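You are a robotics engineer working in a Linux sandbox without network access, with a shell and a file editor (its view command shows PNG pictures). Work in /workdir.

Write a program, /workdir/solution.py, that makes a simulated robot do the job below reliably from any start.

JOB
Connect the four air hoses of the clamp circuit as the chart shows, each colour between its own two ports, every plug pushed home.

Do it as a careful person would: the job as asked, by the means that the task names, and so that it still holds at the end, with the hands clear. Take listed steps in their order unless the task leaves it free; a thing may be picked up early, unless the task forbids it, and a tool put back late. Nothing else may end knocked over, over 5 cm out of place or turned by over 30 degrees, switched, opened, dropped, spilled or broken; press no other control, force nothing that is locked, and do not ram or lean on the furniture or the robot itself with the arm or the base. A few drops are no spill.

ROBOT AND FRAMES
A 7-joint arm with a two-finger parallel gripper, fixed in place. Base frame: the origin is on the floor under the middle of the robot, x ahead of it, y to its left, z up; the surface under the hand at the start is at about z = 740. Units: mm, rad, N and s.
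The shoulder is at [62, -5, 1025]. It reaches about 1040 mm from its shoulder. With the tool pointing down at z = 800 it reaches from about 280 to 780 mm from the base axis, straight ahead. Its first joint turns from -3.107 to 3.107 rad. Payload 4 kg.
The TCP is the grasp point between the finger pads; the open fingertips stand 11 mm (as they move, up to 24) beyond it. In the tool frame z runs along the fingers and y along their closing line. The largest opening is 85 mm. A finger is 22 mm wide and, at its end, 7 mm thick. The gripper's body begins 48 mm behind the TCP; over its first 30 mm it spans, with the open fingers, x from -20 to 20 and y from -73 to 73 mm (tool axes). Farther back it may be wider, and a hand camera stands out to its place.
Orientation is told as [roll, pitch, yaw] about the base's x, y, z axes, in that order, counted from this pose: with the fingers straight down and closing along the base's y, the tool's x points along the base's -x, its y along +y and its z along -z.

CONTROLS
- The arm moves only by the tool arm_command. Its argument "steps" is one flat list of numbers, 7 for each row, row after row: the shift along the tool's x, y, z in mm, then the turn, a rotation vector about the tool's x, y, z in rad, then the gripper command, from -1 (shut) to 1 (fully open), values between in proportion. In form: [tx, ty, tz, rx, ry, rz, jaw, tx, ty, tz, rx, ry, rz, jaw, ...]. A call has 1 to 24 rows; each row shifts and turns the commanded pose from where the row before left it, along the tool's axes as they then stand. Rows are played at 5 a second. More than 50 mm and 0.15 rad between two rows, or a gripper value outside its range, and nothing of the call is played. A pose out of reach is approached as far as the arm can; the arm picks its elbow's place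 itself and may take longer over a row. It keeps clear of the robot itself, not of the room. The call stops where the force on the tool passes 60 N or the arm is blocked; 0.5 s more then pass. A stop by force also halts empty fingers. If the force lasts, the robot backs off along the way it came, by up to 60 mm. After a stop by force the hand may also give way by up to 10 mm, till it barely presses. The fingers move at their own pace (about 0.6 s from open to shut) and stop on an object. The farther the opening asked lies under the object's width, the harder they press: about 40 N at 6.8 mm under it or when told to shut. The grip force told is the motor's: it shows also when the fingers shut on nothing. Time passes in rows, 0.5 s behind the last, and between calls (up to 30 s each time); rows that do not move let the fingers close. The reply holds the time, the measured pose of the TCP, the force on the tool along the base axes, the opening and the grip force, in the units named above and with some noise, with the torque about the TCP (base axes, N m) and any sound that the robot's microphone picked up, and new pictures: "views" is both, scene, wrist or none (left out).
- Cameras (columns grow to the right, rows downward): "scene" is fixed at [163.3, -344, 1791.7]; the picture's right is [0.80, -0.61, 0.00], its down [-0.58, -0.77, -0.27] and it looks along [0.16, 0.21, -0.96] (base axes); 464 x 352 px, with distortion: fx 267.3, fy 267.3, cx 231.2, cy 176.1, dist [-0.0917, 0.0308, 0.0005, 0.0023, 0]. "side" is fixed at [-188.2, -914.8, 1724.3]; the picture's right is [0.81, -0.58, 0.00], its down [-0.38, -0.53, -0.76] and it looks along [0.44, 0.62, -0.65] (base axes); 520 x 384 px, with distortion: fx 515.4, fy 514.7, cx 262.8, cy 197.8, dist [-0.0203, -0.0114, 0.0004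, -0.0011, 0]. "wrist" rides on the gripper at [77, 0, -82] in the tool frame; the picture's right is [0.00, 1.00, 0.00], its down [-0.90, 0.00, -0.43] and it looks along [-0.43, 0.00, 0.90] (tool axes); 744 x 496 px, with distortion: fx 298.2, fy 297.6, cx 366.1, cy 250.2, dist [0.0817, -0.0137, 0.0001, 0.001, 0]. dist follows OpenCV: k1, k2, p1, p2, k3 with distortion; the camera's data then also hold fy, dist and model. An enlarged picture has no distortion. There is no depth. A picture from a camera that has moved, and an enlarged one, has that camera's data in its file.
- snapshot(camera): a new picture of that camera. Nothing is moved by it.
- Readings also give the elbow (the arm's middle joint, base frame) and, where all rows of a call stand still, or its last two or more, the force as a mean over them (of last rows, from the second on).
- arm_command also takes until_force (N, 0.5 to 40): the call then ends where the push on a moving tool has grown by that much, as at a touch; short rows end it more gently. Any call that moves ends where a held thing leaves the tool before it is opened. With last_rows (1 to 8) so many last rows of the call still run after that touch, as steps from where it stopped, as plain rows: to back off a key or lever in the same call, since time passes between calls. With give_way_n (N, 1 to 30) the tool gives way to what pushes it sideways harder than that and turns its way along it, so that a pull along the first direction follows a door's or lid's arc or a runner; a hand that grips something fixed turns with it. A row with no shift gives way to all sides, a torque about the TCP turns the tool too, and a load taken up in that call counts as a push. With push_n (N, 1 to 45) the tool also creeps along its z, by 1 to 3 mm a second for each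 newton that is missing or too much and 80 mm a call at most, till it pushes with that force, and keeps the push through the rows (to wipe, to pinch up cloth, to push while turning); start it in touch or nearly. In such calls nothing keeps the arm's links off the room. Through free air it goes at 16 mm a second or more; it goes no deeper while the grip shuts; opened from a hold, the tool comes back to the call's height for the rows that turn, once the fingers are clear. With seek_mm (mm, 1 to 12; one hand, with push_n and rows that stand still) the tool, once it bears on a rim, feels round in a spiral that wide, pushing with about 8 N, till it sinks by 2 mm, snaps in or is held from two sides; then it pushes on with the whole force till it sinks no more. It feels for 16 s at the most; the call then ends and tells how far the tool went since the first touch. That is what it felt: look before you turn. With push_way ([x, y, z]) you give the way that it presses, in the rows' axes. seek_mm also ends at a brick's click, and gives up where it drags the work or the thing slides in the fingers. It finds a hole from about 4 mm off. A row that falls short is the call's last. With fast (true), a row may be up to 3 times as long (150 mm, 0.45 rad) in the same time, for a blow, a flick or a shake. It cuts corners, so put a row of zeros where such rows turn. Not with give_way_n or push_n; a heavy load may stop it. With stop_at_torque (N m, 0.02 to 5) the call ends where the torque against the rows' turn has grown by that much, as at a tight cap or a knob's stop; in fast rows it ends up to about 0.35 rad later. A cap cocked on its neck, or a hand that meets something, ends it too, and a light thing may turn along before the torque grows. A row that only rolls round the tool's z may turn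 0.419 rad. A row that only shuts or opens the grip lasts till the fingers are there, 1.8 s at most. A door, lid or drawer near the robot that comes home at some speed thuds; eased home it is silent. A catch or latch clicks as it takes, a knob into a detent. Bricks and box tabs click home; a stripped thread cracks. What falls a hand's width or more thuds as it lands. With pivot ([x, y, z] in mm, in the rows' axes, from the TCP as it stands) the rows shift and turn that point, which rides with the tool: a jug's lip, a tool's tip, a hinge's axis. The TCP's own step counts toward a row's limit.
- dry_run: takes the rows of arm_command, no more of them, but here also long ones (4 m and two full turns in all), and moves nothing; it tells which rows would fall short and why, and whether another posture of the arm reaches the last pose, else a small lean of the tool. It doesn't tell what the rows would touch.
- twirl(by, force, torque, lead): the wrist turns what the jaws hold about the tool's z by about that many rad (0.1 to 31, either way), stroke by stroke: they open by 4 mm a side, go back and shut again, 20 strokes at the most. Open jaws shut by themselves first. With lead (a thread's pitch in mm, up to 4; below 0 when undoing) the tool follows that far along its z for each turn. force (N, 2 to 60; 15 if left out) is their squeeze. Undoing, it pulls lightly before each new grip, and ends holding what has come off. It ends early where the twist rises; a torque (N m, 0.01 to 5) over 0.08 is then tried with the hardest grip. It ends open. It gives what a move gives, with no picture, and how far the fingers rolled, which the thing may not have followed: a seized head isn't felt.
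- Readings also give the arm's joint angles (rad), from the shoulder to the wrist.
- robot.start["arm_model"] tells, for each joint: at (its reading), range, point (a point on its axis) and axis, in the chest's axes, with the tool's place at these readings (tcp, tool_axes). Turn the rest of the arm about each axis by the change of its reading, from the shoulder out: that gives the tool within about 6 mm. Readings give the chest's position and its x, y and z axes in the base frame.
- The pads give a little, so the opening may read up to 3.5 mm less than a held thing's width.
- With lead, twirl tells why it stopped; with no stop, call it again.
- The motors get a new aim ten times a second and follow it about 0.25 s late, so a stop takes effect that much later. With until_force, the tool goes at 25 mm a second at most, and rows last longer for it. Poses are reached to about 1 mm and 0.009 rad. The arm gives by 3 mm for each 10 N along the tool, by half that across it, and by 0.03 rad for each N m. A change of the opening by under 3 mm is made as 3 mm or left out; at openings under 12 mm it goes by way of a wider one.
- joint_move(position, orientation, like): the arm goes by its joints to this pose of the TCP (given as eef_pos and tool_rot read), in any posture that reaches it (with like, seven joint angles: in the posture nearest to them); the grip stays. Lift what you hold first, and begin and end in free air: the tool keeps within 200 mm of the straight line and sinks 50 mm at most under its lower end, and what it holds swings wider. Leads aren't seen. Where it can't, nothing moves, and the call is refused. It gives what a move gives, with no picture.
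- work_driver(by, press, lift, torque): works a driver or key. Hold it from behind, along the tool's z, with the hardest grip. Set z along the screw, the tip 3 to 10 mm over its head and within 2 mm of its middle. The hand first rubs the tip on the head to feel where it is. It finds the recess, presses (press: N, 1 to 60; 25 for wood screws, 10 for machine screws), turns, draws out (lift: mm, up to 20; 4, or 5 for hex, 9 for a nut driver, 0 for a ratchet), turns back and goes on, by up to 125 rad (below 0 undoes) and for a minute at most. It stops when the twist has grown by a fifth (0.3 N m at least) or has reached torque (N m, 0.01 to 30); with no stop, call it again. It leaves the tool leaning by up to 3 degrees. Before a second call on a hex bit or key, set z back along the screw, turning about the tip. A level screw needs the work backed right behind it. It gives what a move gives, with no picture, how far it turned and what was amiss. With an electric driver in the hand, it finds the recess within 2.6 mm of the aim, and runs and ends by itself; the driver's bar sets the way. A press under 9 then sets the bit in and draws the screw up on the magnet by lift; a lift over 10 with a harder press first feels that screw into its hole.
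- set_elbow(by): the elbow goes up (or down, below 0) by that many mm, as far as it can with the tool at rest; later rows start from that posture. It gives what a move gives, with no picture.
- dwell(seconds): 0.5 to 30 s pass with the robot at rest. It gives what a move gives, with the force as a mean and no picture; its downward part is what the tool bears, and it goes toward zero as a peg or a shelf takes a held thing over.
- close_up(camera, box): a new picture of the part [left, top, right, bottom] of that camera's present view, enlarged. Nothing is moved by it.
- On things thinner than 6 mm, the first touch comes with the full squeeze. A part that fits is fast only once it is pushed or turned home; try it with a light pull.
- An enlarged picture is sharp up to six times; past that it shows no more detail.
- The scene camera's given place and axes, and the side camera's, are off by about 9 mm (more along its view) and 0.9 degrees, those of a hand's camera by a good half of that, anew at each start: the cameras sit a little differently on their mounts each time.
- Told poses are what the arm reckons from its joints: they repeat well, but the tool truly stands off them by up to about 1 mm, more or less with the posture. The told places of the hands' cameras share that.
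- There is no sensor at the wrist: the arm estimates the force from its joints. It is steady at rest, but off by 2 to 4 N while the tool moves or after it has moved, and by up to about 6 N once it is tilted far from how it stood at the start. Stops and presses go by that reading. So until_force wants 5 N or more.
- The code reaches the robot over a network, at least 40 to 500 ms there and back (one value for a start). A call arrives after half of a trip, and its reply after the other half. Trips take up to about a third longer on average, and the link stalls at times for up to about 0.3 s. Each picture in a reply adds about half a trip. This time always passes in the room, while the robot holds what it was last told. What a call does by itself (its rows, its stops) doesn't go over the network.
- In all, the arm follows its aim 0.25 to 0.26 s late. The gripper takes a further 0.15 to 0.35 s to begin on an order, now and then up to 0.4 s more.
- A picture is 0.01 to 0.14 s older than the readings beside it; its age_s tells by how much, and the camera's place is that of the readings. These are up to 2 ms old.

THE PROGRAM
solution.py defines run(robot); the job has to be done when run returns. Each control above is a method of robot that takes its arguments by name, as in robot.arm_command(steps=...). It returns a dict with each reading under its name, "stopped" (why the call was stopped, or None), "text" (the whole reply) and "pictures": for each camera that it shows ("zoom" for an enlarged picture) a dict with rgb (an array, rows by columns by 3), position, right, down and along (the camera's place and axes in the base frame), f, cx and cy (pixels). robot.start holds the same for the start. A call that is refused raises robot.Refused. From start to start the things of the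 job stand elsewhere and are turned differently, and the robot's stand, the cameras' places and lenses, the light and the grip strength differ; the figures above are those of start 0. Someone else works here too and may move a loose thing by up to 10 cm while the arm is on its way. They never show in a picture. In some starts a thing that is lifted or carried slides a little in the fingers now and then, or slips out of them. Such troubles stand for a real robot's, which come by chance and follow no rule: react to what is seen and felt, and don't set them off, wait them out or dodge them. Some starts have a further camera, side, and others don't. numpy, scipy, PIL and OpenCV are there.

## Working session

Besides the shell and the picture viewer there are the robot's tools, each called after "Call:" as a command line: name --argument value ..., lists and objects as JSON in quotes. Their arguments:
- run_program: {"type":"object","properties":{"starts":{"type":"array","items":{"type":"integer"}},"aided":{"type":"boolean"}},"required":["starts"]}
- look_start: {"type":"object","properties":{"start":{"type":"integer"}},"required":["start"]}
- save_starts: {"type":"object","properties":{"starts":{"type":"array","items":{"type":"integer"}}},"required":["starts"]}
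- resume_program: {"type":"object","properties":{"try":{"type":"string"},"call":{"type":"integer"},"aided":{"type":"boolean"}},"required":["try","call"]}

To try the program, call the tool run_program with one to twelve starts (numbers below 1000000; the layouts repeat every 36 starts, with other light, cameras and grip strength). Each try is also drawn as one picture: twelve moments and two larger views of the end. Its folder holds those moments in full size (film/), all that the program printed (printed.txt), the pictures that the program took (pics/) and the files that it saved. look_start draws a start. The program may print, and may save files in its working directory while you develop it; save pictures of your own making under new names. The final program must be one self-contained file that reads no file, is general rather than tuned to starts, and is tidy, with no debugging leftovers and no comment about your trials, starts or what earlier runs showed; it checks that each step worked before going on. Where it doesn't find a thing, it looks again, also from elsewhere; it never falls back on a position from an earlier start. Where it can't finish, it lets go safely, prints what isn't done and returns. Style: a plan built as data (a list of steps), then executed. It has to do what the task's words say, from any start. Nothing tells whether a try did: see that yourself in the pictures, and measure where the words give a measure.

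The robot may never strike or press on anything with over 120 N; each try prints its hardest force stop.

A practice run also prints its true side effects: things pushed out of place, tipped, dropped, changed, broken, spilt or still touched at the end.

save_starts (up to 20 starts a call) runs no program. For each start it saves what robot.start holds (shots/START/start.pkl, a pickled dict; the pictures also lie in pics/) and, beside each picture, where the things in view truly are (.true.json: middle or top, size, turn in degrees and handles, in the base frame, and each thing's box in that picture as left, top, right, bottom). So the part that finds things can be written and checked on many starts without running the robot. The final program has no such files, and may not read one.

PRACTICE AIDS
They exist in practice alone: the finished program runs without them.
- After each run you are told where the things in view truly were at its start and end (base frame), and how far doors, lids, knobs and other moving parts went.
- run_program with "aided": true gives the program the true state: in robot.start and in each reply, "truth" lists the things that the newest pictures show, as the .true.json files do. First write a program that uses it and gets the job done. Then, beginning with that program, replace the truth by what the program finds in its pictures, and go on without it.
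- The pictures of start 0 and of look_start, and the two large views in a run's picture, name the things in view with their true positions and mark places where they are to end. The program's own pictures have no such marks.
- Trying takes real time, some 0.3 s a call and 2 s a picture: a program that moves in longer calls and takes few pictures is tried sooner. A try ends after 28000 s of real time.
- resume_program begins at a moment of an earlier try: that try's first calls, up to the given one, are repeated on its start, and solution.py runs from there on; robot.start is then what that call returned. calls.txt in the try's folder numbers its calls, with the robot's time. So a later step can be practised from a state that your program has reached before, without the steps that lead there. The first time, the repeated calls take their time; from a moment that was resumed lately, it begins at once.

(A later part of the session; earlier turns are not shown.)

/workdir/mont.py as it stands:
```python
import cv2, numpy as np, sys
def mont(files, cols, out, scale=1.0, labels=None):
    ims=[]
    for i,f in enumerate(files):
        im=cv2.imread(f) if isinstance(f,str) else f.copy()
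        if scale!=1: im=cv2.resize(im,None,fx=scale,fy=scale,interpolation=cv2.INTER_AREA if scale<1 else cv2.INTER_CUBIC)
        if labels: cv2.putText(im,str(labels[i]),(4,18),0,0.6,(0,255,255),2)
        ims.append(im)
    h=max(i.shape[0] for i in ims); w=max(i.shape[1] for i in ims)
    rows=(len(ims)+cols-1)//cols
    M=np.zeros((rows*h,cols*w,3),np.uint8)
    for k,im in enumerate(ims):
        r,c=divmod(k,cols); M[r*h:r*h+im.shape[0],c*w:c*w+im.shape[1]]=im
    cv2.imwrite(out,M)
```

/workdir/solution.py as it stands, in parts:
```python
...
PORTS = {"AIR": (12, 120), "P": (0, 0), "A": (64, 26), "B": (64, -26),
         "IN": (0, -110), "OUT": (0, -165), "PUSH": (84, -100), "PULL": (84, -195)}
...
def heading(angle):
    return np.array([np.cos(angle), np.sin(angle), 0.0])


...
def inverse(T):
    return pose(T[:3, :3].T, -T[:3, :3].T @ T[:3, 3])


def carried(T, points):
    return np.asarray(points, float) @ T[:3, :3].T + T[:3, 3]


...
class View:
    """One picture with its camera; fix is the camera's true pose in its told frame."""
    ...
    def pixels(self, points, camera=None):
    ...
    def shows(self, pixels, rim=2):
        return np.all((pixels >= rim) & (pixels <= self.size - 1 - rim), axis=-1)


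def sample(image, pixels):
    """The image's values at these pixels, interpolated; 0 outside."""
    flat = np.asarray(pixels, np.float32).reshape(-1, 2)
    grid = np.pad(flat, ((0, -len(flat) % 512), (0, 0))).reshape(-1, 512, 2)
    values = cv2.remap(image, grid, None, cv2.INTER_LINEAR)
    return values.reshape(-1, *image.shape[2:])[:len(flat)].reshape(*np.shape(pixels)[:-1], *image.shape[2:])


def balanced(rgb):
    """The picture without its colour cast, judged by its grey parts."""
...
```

Call:
run_program --starts '[1,4,6,12,14,16,18,19]' --aided true

```text
start 1: the program ran to its end; ended at 74 s after 22 calls; force stops 0; side effects: none; picture: runs/010_start1/film.png
truly, at the start (base frame, mm): blue air hose middle [252.0, -734.0, 743.0]; blue hose plug middle [320.0, -652.0, 747.0], turned 33.0 degrees; blue hose plug middle [359.0, -727.0, 747.0], turned 24.0 degrees; red air hose middle [610.0, -92.0, 743.0]; red hose plug middle [526.0, -159.0, 747.0], turned 69.0 degrees; red hose plug middle [601.0, -199.0, 747.0], turned 62.0 degrees; yellow air hose middle [-29.0, -614.0, 743.0]; yellow hose plug middle [58.0, -553.0, 747.0], turned 13.0 degrees; yellow hose plug middle [75.0, -636.0, 747.0], turned 0.0 degrees; green air hose middle [695.0, -238.0, 743.0]; green hose plug middle [633.0, -324.0, 747.0], turned 68.0 degrees; green hose plug middle [715.0, -343.0, 747.0], turned 97.0 degrees
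truly, at the end (base frame, mm): blue air hose middle [252.0, -734.0, 743.0]; blue hose plug middle [320.0, -652.0, 747.0], turned 33.0 degrees; blue hose plug middle [359.0, -727.0, 747.0], turned 24.0 degrees; red air hose middle [610.0, -92.0, 743.0]; red hose plug middle [526.0, -159.0, 747.0], turned 69.0 degrees; red hose plug middle [601.0, -199.0, 747.0], turned 62.0 degrees; yellow air hose middle [-29.0, -614.0, 743.0]; yellow hose plug middle [58.0, -553.0, 747.0], turned 13.0 degrees; yellow hose plug middle [75.0, -636.0, 747.0], turned 0.0 degrees; green air hose middle [695.0, -238.0, 743.0]; green hose plug middle [633.0, -324.0, 747.0], turned 68.0 degrees; green hose plug middle [715.0, -343.0, 747.0], turned 97.0 degrees
n 7
fix [ 8.  -0.7  8.9] [-0.0049  0.0027 -0.0041] board [ 379.8 -379.9  740.3] -44.8

start 4: the program ran to its end; ended at 70 s after 22 calls; force stops 0; side effects: none; picture: runs/010_start4/film.png
truly, at the start (base frame, mm): blue air hose middle [107.0, -769.0, 743.0]; blue hose plug middle [185.0, -697.0, 747.0], turned 25.0 degrees; blue hose plug middle [213.0, -776.0, 747.0], turned 16.0 degrees; red air hose middle [537.0, -91.0, 743.0]; red hose plug middle [439.0, -133.0, 747.0], turned 54.0 degrees; red hose plug middle [500.0, -191.0, 747.0], turned 47.0 degrees; yellow air hose middle [9.0, -635.0, 743.0]; yellow hose plug middle [75.0, -551.0, 747.0], turned 29.0 degrees; yellow hose plug middle [115.0, -625.0, 747.0], turned 17.0 degrees; green air hose middle [745.0, -261.0, 743.0]; green hose plug middle [647.0, -303.0, 747.0], turned 37.0 degrees; green hose plug middle [708.0, -361.0, 747.0], turned 66.0 degrees
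truly, at the end (base frame, mm): blue air hose middle [107.0, -769.0, 743.0]; blue hose plug middle [185.0, -697.0, 747.0], turned 25.0 degrees; blue hose plug middle [213.0, -776.0, 747.0], turned 16.0 degrees; red air hose middle [537.0, -91.0, 743.0]; red hose plug middle [439.0, -133.0, 747.0], turned 54.0 degrees; red hose plug middle [500.0, -191.0, 747.0], turned 47.0 degrees; yellow air hose middle [9.0, -635.0, 743.0]; yellow hose plug middle [75.0, -551.0, 747.0], turned 29.0 degrees; yellow hose plug middle [115.0, -625.0, 747.0], turned 17.0 degrees; green air hose middle [745.0, -261.0, 743.0]; green hose plug middle [647.0, -303.0, 747.0], turned 37.0 degrees; green hose plug middle [708.0, -361.0, 747.0], turned 66.0 degrees
n 8
fix [6.9 2.2 1.7] [ 0.0005  0.0051 -0.0138] board [ 378.7 -380.3  740.9] -43.9

start 6: the program ran to its end; ended at 73 s after 19 calls; force stops 0; side effects: none; picture: runs/010_start6/film.png
truly, at the start (base frame, mm): blue air hose middle [545.0, -434.0, 743.0]; blue hose plug middle [473.0, -355.0, 747.0], turned 114.0 degrees; blue hose plug middle [553.0, -328.0, 747.0], turned 106.0 degrees; red air hose middle [328.0, 269.0, 743.0]; red hose plug middle [248.0, 198.0, 747.0], turned 65.0 degrees; red hose plug middle [324.0, 162.0, 747.0], turned 58.0 degrees; yellow air hose middle [367.0, -455.0, 743.0]; yellow hose plug middle [342.0, -350.0, 747.0], turned 81.0 degrees; yellow hose plug middle [425.0, -365.0, 747.0], turned 68.0 degrees; green air hose middle [405.0, 356.0, 743.0]; green hose plug middle [344.0, 269.0, 747.0], turned -103.0 degrees; green hose plug middle [427.0, 252.0, 747.0], turned -28.0 degrees
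truly, at the end (base frame, mm): blue air hose middle [545.0, -434.0, 743.0]; blue hose plug middle [473.0, -355.0, 747.0], turned 114.0 degrees; blue hose plug middle [553.0, -328.0, 747.0], turned 106.0 degrees; red air hose middle [328.0, 269.0, 743.0]; red hose plug middle [248.0, 198.0, 747.0], turned 65.0 degrees; red hose plug middle [324.0, 162.0, 747.0], turned 58.0 degrees; yellow air hose middle [367.0, -455.0, 743.0]; yellow hose plug middle [342.0, -350.0, 747.0], turned 81.0 degrees; yellow hose plug middle [425.0, -365.0, 747.0], turned 68.0 degrees; green air hose middle [405.0, 356.0, 743.0]; green hose plug middle [344.0, 269.0, 747.0], turned -103.0 degrees; green hose plug middle [427.0, 252.0, 747.0], turned -28.0 degrees
n 8
unreachable [436.87670434 -39.0956143  798.        ] [ 0.49999779  0.00148582 -1.        ]
fix [3.5 7.4 1.4] [0.0003 0.0039 0.0104] board [3.884e+02 1.000e-01 7.407e+02] -0.4
refused it found no way there; nothing moved

start 12: the program ran to its end; ended at 80 s after 19 calls; force stops 0; side effects: none; picture: runs/010_start12/film.png
truly, at the start (base frame, mm): blue air hose middle [380.0, -414.0, 743.0]; blue hose plug middle [360.0, -309.0, 747.0], turned 81.0 degrees; blue hose plug middle [442.0, -328.0, 747.0], turned 68.0 degrees; red air hose middle [309.0, 306.0, 743.0]; red hose plug middle [250.0, 217.0, 747.0], turned 87.0 degrees; red hose plug middle [333.0, 202.0, 747.0], turned 80.0 degrees; yellow air hose middle [372.0, -412.0, 745.0]; yellow hose plug middle [319.0, -321.0, 747.0], turned -159.0 degrees; yellow hose plug middle [405.0, -307.0, 747.0], turned 168.0 degrees; green air hose middle [614.0, 281.0, 743.0]; green hose plug middle [522.0, 229.0, 747.0], turned 43.0 degrees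; green hose plug middle [588.0, 178.0, 747.0], turned 72.0 degrees
truly, at the end (base frame, mm): blue air hose middle [380.0, -414.0, 743.0]; blue hose plug middle [360.0, -309.0, 747.0], turned 81.0 degrees; blue hose plug middle [442.0, -328.0, 747.0], turned 68.0 degrees; red air hose middle [309.0, 306.0, 743.0]; red hose plug middle [250.0, 217.0, 747.0], turned 87.0 degrees; red hose plug middle [333.0, 202.0, 747.0], turned 80.0 degrees; yellow air hose middle [372.0, -412.0, 745.0]; yellow hose plug middle [319.0, -321.0, 747.0], turned -159.0 degrees; yellow hose plug middle [405.0, -307.0, 747.0], turned 168.0 degrees; green air hose middle [614.0, 281.0, 743.0]; green hose plug middle [522.0, 229.0, 747.0], turned 43.0 degrees; green hose plug middle [588.0, 178.0, 747.0], turned 72.0 degrees
n 8
unreachable [430.892129   -34.10633641 798.        ] [ 0.49999573 -0.0020659  -1.        ]
fix [ 2.9  2.1 -1.3] [ 0.0062  0.0113 -0.0132] board [387.5  -1.2 741.5] 0.8
refused it found no way there; nothing moved

start 14: the program ran to its end; ended at 67 s after 20 calls; force stops 0; side effects: none; picture: runs/010_start14/film.png
truly, at the start (base frame, mm): blue air hose middle [659.0, -494.0, 743.0]; blue hose plug middle [596.0, -407.0, 747.0], turned 108.0 degrees; blue hose plug middle [678.0, -389.0, 747.0], turned 100.0 degrees; red air hose middle [464.0, 255.0, 743.0]; red hose plug middle [414.0, 160.0, 747.0], turned 92.0 degrees; red hose plug middle [497.0, 153.0, 747.0], turned 86.0 degrees; yellow air hose middle [439.0, -522.0, 743.0]; yellow hose plug middle [358.0, -452.0, 747.0], turned 117.0 degrees; yellow hose plug middle [433.0, -416.0, 747.0], turned 104.0 degrees; green air hose middle [603.0, 236.0, 743.0];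 green hose plug middle [553.0, 142.0, 747.0], turned 75.0 degrees; green hose plug middle [637.0, 135.0, 747.0], turned 105.0 degrees
truly, at the end (base frame, mm): blue air hose middle [659.0, -494.0, 743.0]; blue hose plug middle [596.0, -407.0, 747.0], turned 108.0 degrees; blue hose plug middle [678.0, -389.0, 747.0], turned 100.0 degrees; red air hose middle [464.0, 255.0, 743.0]; red hose plug middle [414.0, 160.0, 747.0], turned 92.0 degrees; red hose plug middle [497.0, 153.0, 747.0], turned 86.0 degrees; yellow air hose middle [439.0, -522.0, 743.0]; yellow hose plug middle [358.0, -452.0, 747.0], turned 117.0 degrees; yellow hose plug middle [433.0, -416.0, 747.0], turned 104.0 degrees; green air hose middle [603.0, 236.0, 743.0]; green hose plug middle [553.0, 142.0, 747.0], turned 75.0 degrees; green hose plug middle [637.0, 135.0, 747.0], turned 105.0 degrees
n 8
unreachable [ 539.16146094 -138.60579058  798.        ] [ 0.49999642 -0.00189144 -1.        ]
fix [3.5 2.6 6.9] [-0.0063  0.0013  0.0001] board [488.2 -99.6 740.6] -0.3

start 16: the program ran to its end; ended at 68 s after 18 calls; force stops 0; side effects: none; picture: runs/010_start16/film.png
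truly, at the start (base frame, mm): blue air hose middle [570.0, -444.0, 743.0]; blue hose plug middle [482.0, -384.0, 747.0], turned 128.0 degrees; blue hose plug middle [553.0, -339.0, 747.0], turned 119.0 degrees; red air hose middle [280.0, 194.0, 743.0]; red hose plug middle [241.0, 94.0, 747.0], turned 99.0 degrees; red hose plug middle [325.0, 97.0, 747.0], turned 92.0 degrees; yellow air hose middle [271.0, -441.0, 743.0]; yellow hose plug middle [255.0, -335.0, 747.0], turned 76.0 degrees; yellow hose plug middle [336.0, -357.0, 747.0], turned 63.0 degrees; green air hose middle [557.0, 310.0, 743.0]; green hose plug middle [488.0, 229.0, 747.0], turned 63.0 degrees; green hose plug middle [568.0, 204.0, 747.0], turned 92.0 degrees
truly, at the end (base frame, mm): blue air hose middle [570.0, -444.0, 743.0]; blue hose plug middle [482.0, -384.0, 747.0], turned 128.0 degrees; blue hose plug middle [553.0, -339.0, 747.0], turned 119.0 degrees; red air hose middle [280.0, 194.0, 743.0]; red hose plug middle [241.0, 94.0, 747.0], turned 99.0 degrees; red hose plug middle [325.0, 97.0, 747.0], turned 92.0 degrees; yellow air hose middle [271.0, -441.0, 743.0]; yellow hose plug middle [255.0, -335.0, 747.0], turned 76.0 degrees; yellow hose plug middle [336.0, -357.0, 747.0], turned 63.0 degrees; green air hose middle [557.0, 310.0, 743.0]; green hose plug middle [488.0, 229.0, 747.0], turned 63.0 degrees; green hose plug middle [568.0, 204.0, 747.0], turned 92.0 degrees
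n 8
unreachable [426.58086071 -93.83266706 798.        ] [ 0.49999381 -0.00248859 -1.        ]
fix [  0.7   0.8 -11.7] [ 0.0003 -0.0095 -0.0107] board [387.6 -50.1 740.2] 0.2
unreachable [426.48306057 240.05646242 740.21729144] [ 0.15174016  0.34924909 -1.        ]

start 18: the program ran to its end; ended at 74 s after 20 calls; force stops 0; side effects: none; picture: runs/010_start18/film.png
truly, at the start (base frame, mm): blue air hose middle [572.0, -509.0, 745.0]; blue hose plug middle [566.0, -402.0, 747.0], turned 167.0 degrees; blue hose plug middle [645.0, -432.0, 747.0], turned 145.0 degrees; red air hose middle [434.0, 328.0, 743.0]; red hose plug middle [396.0, 228.0, 747.0], turned 99.0 degrees; red hose plug middle [480.0, 231.0, 747.0], turned 93.0 degrees; yellow air hose middle [515.0, -458.0, 743.0]; yellow hose plug middle [425.0, -400.0, 747.0], turned 125.0 degrees; yellow hose plug middle [495.0, -353.0, 747.0], turned 108.0 degrees; green air hose middle [601.0, 300.0, 743.0]; green hose plug middle [571.0, 198.0, 747.0], turned 87.0 degrees; green hose plug middle [654.0, 208.0, 747.0], turned 116.0 degrees
truly, at the end (base frame, mm): blue air hose middle [572.0, -509.0, 745.0]; blue hose plug middle [566.0, -402.0, 747.0], turned 167.0 degrees; blue hose plug middle [645.0, -432.0, 747.0], turned 145.0 degrees; red air hose middle [434.0, 328.0, 743.0]; red hose plug middle [396.0, 228.0, 747.0], turned 99.0 degrees; red hose plug middle [480.0, 231.0, 747.0], turned 93.0 degrees; yellow air hose middle [515.0, -458.0, 743.0]; yellow hose plug middle [425.0, -400.0, 747.0], turned 125.0 degrees; yellow hose plug middle [495.0, -353.0, 747.0], turned 108.0 degrees; green air hose middle [601.0, 300.0, 743.0]; green hose plug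 middle [571.0, 198.0, 747.0], turned 87.0 degrees; green hose plug middle [654.0, 208.0, 747.0], turned 116.0 degrees
n 8
unreachable [479.52343206 -81.25454346 798.        ] [ 0.49999778 -0.00149042 -1.        ]
fix [ 1.7  4.6 -9.6] [-0.0031  0.007  -0.0018] board [437.3 -50.  740.7] -0.0

start 19: the program ran to its end; ended at 68 s after 20 calls; force stops 0; side effects: none; picture: runs/010_start19/film.png
truly, at the start (base frame, mm): blue air hose middle [658.0, -534.0, 743.0]; blue hose plug middle [620.0, -434.0, 747.0], turned 93.0 degrees; blue hose plug middle [704.0, -438.0, 747.0], turned 84.0 degrees; red air hose middle [447.0, 210.0, 743.0]; red hose plug middle [385.0, 125.0, 747.0], turned 82.0 degrees; red hose plug middle [466.0, 104.0, 747.0], turned 126.0 degrees; yellow air hose middle [482.0, -527.0, 743.0]; yellow hose plug middle [463.0, -422.0, 747.0], turned 78.0 degrees; yellow hose plug middle [545.0, -441.0, 747.0], turned 65.0 degrees; green air hose middle [535.0, 269.0, 743.0]; green hose plug middle [493.0, 171.0, 747.0], turned 74.0 degrees; green hose plug middle [577.0, 171.0, 747.0], turned 110.0 degrees
truly, at the end (base frame, mm): blue air hose middle [658.0, -534.0, 743.0]; blue hose plug middle [620.0, -434.0, 747.0], turned 93.0 degrees; blue hose plug middle [704.0, -438.0, 747.0], turned 84.0 degrees; red air hose middle [447.0, 210.0, 743.0]; red hose plug middle [385.0, 125.0, 747.0], turned 82.0 degrees; red hose plug middle [466.0, 104.0, 747.0], turned 126.0 degrees; yellow air hose middle [482.0, -527.0, 743.0]; yellow hose plug middle [463.0, -422.0, 747.0], turned 78.0 degrees; yellow hose plug middle [545.0, -441.0, 747.0], turned 65.0 degrees; green air hose middle [535.0, 269.0, 743.0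]; green hose plug middle [493.0, 171.0, 747.0], turned 74.0 degrees; green hose plug middle [577.0, 171.0, 747.0], turned 110.0 degrees
n 8
unreachable [ 483.80127663 -140.86836336  798.        ] [ 0.49999486  0.00226794 -1.        ]
fix [1.2 2.4 2.4] [-0.0072 -0.0007  0.0058] board [438.4 -99.5 740.1] -0.2
```

```bash
cd /workdir; cat > t2.py <<'E'
import pickle,numpy as np
from solution import *
from mont import mont
ims=[];lab=[]
for s in (1,4,6,12,14,16,18,19):
    d=pickle.load(open(f'runs/010_start{s}/survey.pkl','rb')); fix,board,ports=d['res']
    print(s,np.abs(np.array([carried(inverse(board),p)-[*PORTS[k],58] for k,p in ports.items()])).max().round(2),end='; ')
    v=View(d['raw'][0],fix)
    V,U=np.meshgrid(np.arange(520,-620,-2.),np.arange(440,-260,-2.)); W=carried(board,np.stack([U,V,0*U],-1))
    im=sample(balanced(v.rgb),v.pixels(W)); im=(255*(im/255.).clip(0,1)**0.7).astype(np.uint8)[...,::-1].copy()
    for y in range(-600,501,100): cv2.line(im,((520-y)//2,0),((520-y)//2,999),(160,160,0),1)
    for x in range(-200,401,100): cv2.line(im,(0,(440-x)//2),(999,(440-x)//2),(160,160,0),1)
    ims.append(im);lab.append(s)
mont(ims,3,'v/a.png',1,lab)
E
python3 t2.py
```

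```text
1 0.73; 4 1.18; 6 0.36; 12 0.66; 14 0.32; 16 0.45; 18 0.16; 19 0.21; 
```

View /workdir/v/a.png

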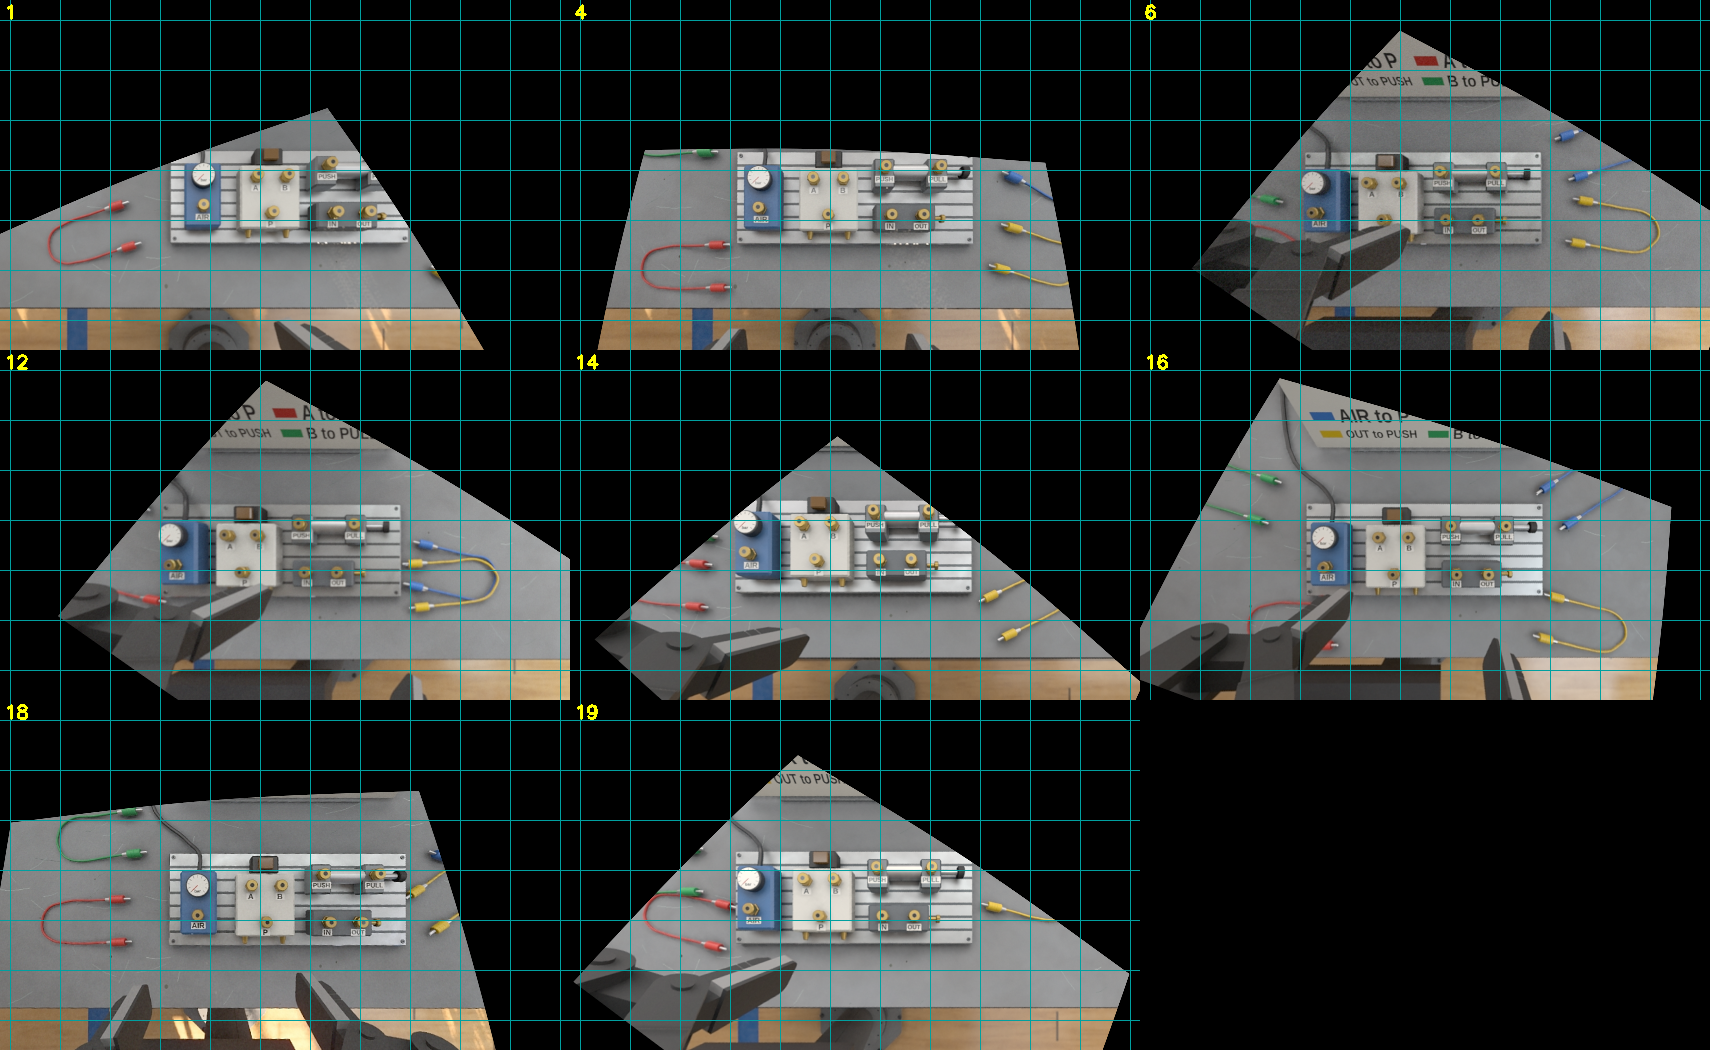

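```bash
cd /workdir; cat > t3.py <<'E'
import pickle,numpy as np
from solution import *
from mont import mont
ims=[]
def draw(v,board,pts):
    im=v.rgb.astype(np.uint8)[...,::-1].copy(); im=cv2.resize(im,None,fx=1.6,fy=1.6,interpolation=cv2.INTER_CUBIC)
    for P in pts:
        P=np.array(P,float); P=np.concatenate([np.linspace(a,b,10) for a,b in zip(P,P[1:])])
        u=(v.pixels(carried(board,P))+.5)*1.6
        cv2.polylines(im,[u.round().astype(np.int32)],False,(255,0,255),1)
    return im
chart=[(245,155,0),(245,-255,0),(345,-255,275),(345,155,275),(245,155,0)]
rail=[(500,450,0),(500,450,70),(500,-700,70),(500,-700,0),(500,450,0)]
edge=[(500,480,0),(-175,480,0),(-175,-720,0),(500,-720,0)]
for s,c in ((4,'scene'),(14,'side'),(18,'side'),(19,'scene')):
    board=pickle.load(open(f'runs/010_start{s}/survey.pkl','rb'))['res'][1]
    st=pickle.load(open(f'shots/{s}/start.pkl','rb'))
    ims.append(draw(View(st['pictures'][c]),board,[chart,rail,edge]))
mont(ims,2,'v/a.png',1)
E
python3 t3.py
```

```text
(no output)
```

View /workdir/v/a.png

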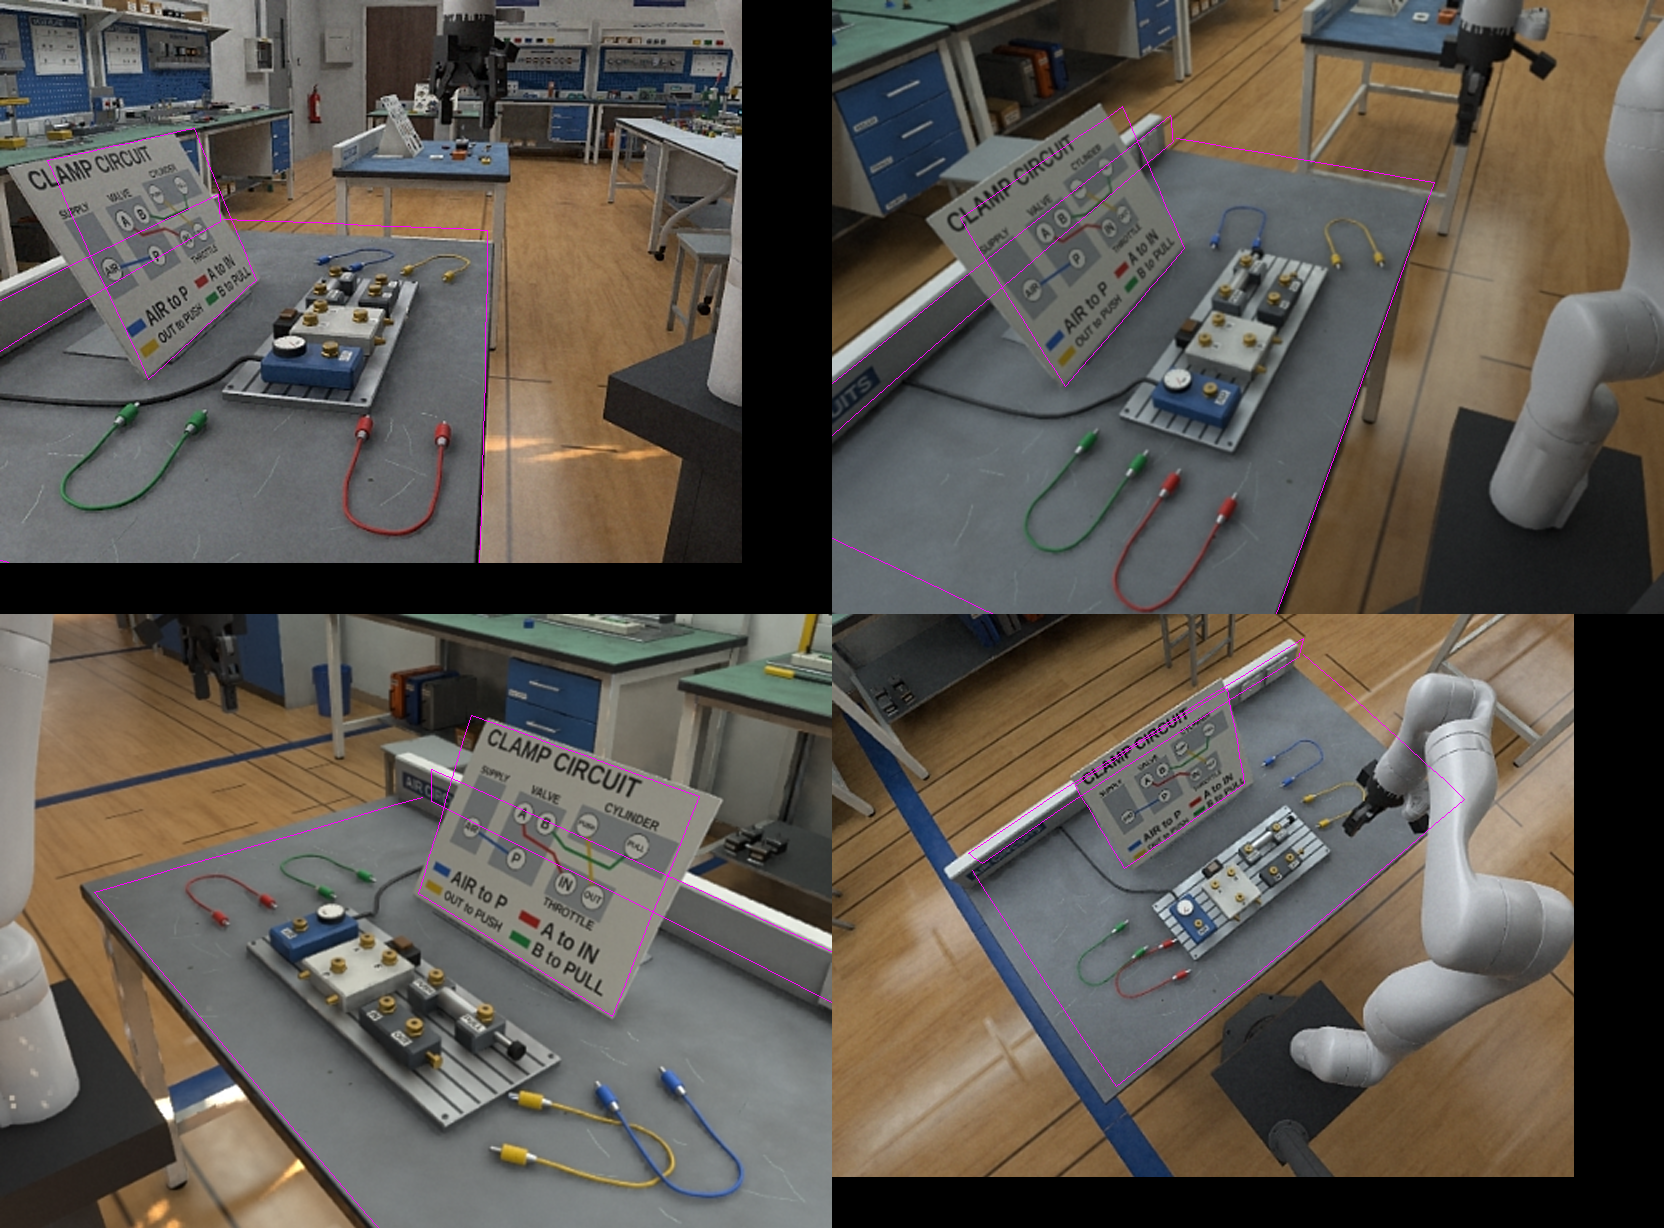

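```bash
cd /workdir; cat > t4.py <<'E'
import pickle,numpy as np
from solution import *
np.set_printoptions(precision=2,suppress=True,linewidth=170)
def hsv(im): return cv2.cvtColor((im/255).astype(np.float32),cv2.COLOR_RGB2HSV)
for s in (1,4,6,12,14,16,18,19):
    d=pickle.load(open(f'runs/010_start{s}/survey.pkl','rb')); fix,board,ports=d['res']
    t=d['truth']; t=t['things'] if isinstance(t,dict) else t
    acc={}
    for pic in d['raw'][1:]:
        v=View(pic,fix); H=hsv(balanced(v.rgb))
        items=[(x['name'].split()[0],np.array(x['centre'])+np.array([[i,j,0] for i in(-4,0,4) for j in(-4,0,4)])) for x in t if 'plug' in x['name']]
        items+=[('brass',p+6*np.array([heading(a) for a in range(6)])) for p in ports.values()]
        items+=[('block',carried(board,[[x,y,45] for x in(30,35,-15) for y in(95,145)])),('bside',carried(board,[[x,y,30] for x in(30,50,0) for y in([150] if carried(inverse(board),v.eye)[1]>150 else [88])]))]
        for n,P in items:
            u=v.pixels(P); u=u[v.shows(u,10)&(u[:,1]<285)]
            if len(u): acc.setdefault(n,[]).append(sample(H,u))
    out=''
    for n in('yellow','brass','blue','block','bside','red','green'):
        a=np.concatenate(acc[n]); a=a[a[:,1]>0.3]
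        if n=='red': a[:,0]=(a[:,0]+180)%360-180
        q=np.percentile(a,[10,90],axis=0)
        out+=f"{n[:3]} h{q[0,0]:.0f}-{q[1,0]:.0f} s{q[0,1]*100:.0f}-{q[1,1]*100:.0f} v{q[0,2]*100:.0f}-{q[1,2]*100:.0f}|"
    print(s,out)
E
python3 t4.py
```

```text
1 yel h44-45 s74-84 v78-90|bra h37-41 s48-65 v42-78|blu h219-221 s63-75 v34-61|blo h214-217 s47-62 v47-55|bsi h214-216 s58-61 v22-40|red h2-3 s65-79 v56-79|gre h133-137 s52-70 v33-56|
4 yel h43-45 s72-90 v44-83|bra h37-41 s50-65 v37-74|blu h218-221 s57-76 v27-70|blo h214-217 s43-63 v41-49|bsi h214-218 s56-64 v19-38|red h2-3 s56-77 v47-69|gre h132-137 s37-70 v28-56|
6 yel h43-45 s75-92 v52-81|bra h36-41 s41-68 v31-83|blu h218-221 s63-77 v43-64|blo h213-217 s44-64 v35-47|bsi h213-217 s57-68 v19-34|red h1-46 s67-79 v47-62|gre h133-137 s55-71 v33-50|
12 yel h44-46 s69-91 v48-91|bra h37-42 s45-65 v35-83|blu h218-221 s53-74 v42-77|blo h214-217 s51-64 v39-58|bsi h215-217 s57-61 v25-43|red h2-3 s65-75 v59-81|gre h134-137 s49-69 v24-58|
14 yel h43-45 s70-86 v64-75|bra h37-41 s48-66 v38-73|blu h217-220 s62-75 v37-64|blo h214-217 s45-64 v44-51|bsi h212-215 s54-62 v21-38|red h2-3 s65-81 v46-78|gre h134-137 s52-69 v28-55|
16 yel h43-45 s65-84 v44-81|bra h36-43 s43-65 v36-80|blu h219-221 s59-73 v48-65|blo h214-217 s36-62 v41-51|bsi h214-215 s56-64 v18-26|red h2-3 s67-79 v42-64|gre h133-137 s51-69 v31-52|
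18 yel h43-45 s71-89 v56-73|bra h37-42 s48-67 v36-72|blu h218-220 s62-75 v35-64|blo h214-217 s44-62 v41-47|bsi h214-218 s49-61 v18-38|red h2-3 s67-81 v46-70|gre h134-137 s54-70 v29-50|
19 yel h43-45 s71-89 v60-92|bra h37-41 s46-64 v37-80|blu h218-220 s63-74 v42-73|blo h214-218 s42-64 v49-53|bsi h214-215 s56-64 v24-42|red h2-3 s63-80 v43-79|gre h134-138 s51-72 v29-60|
```

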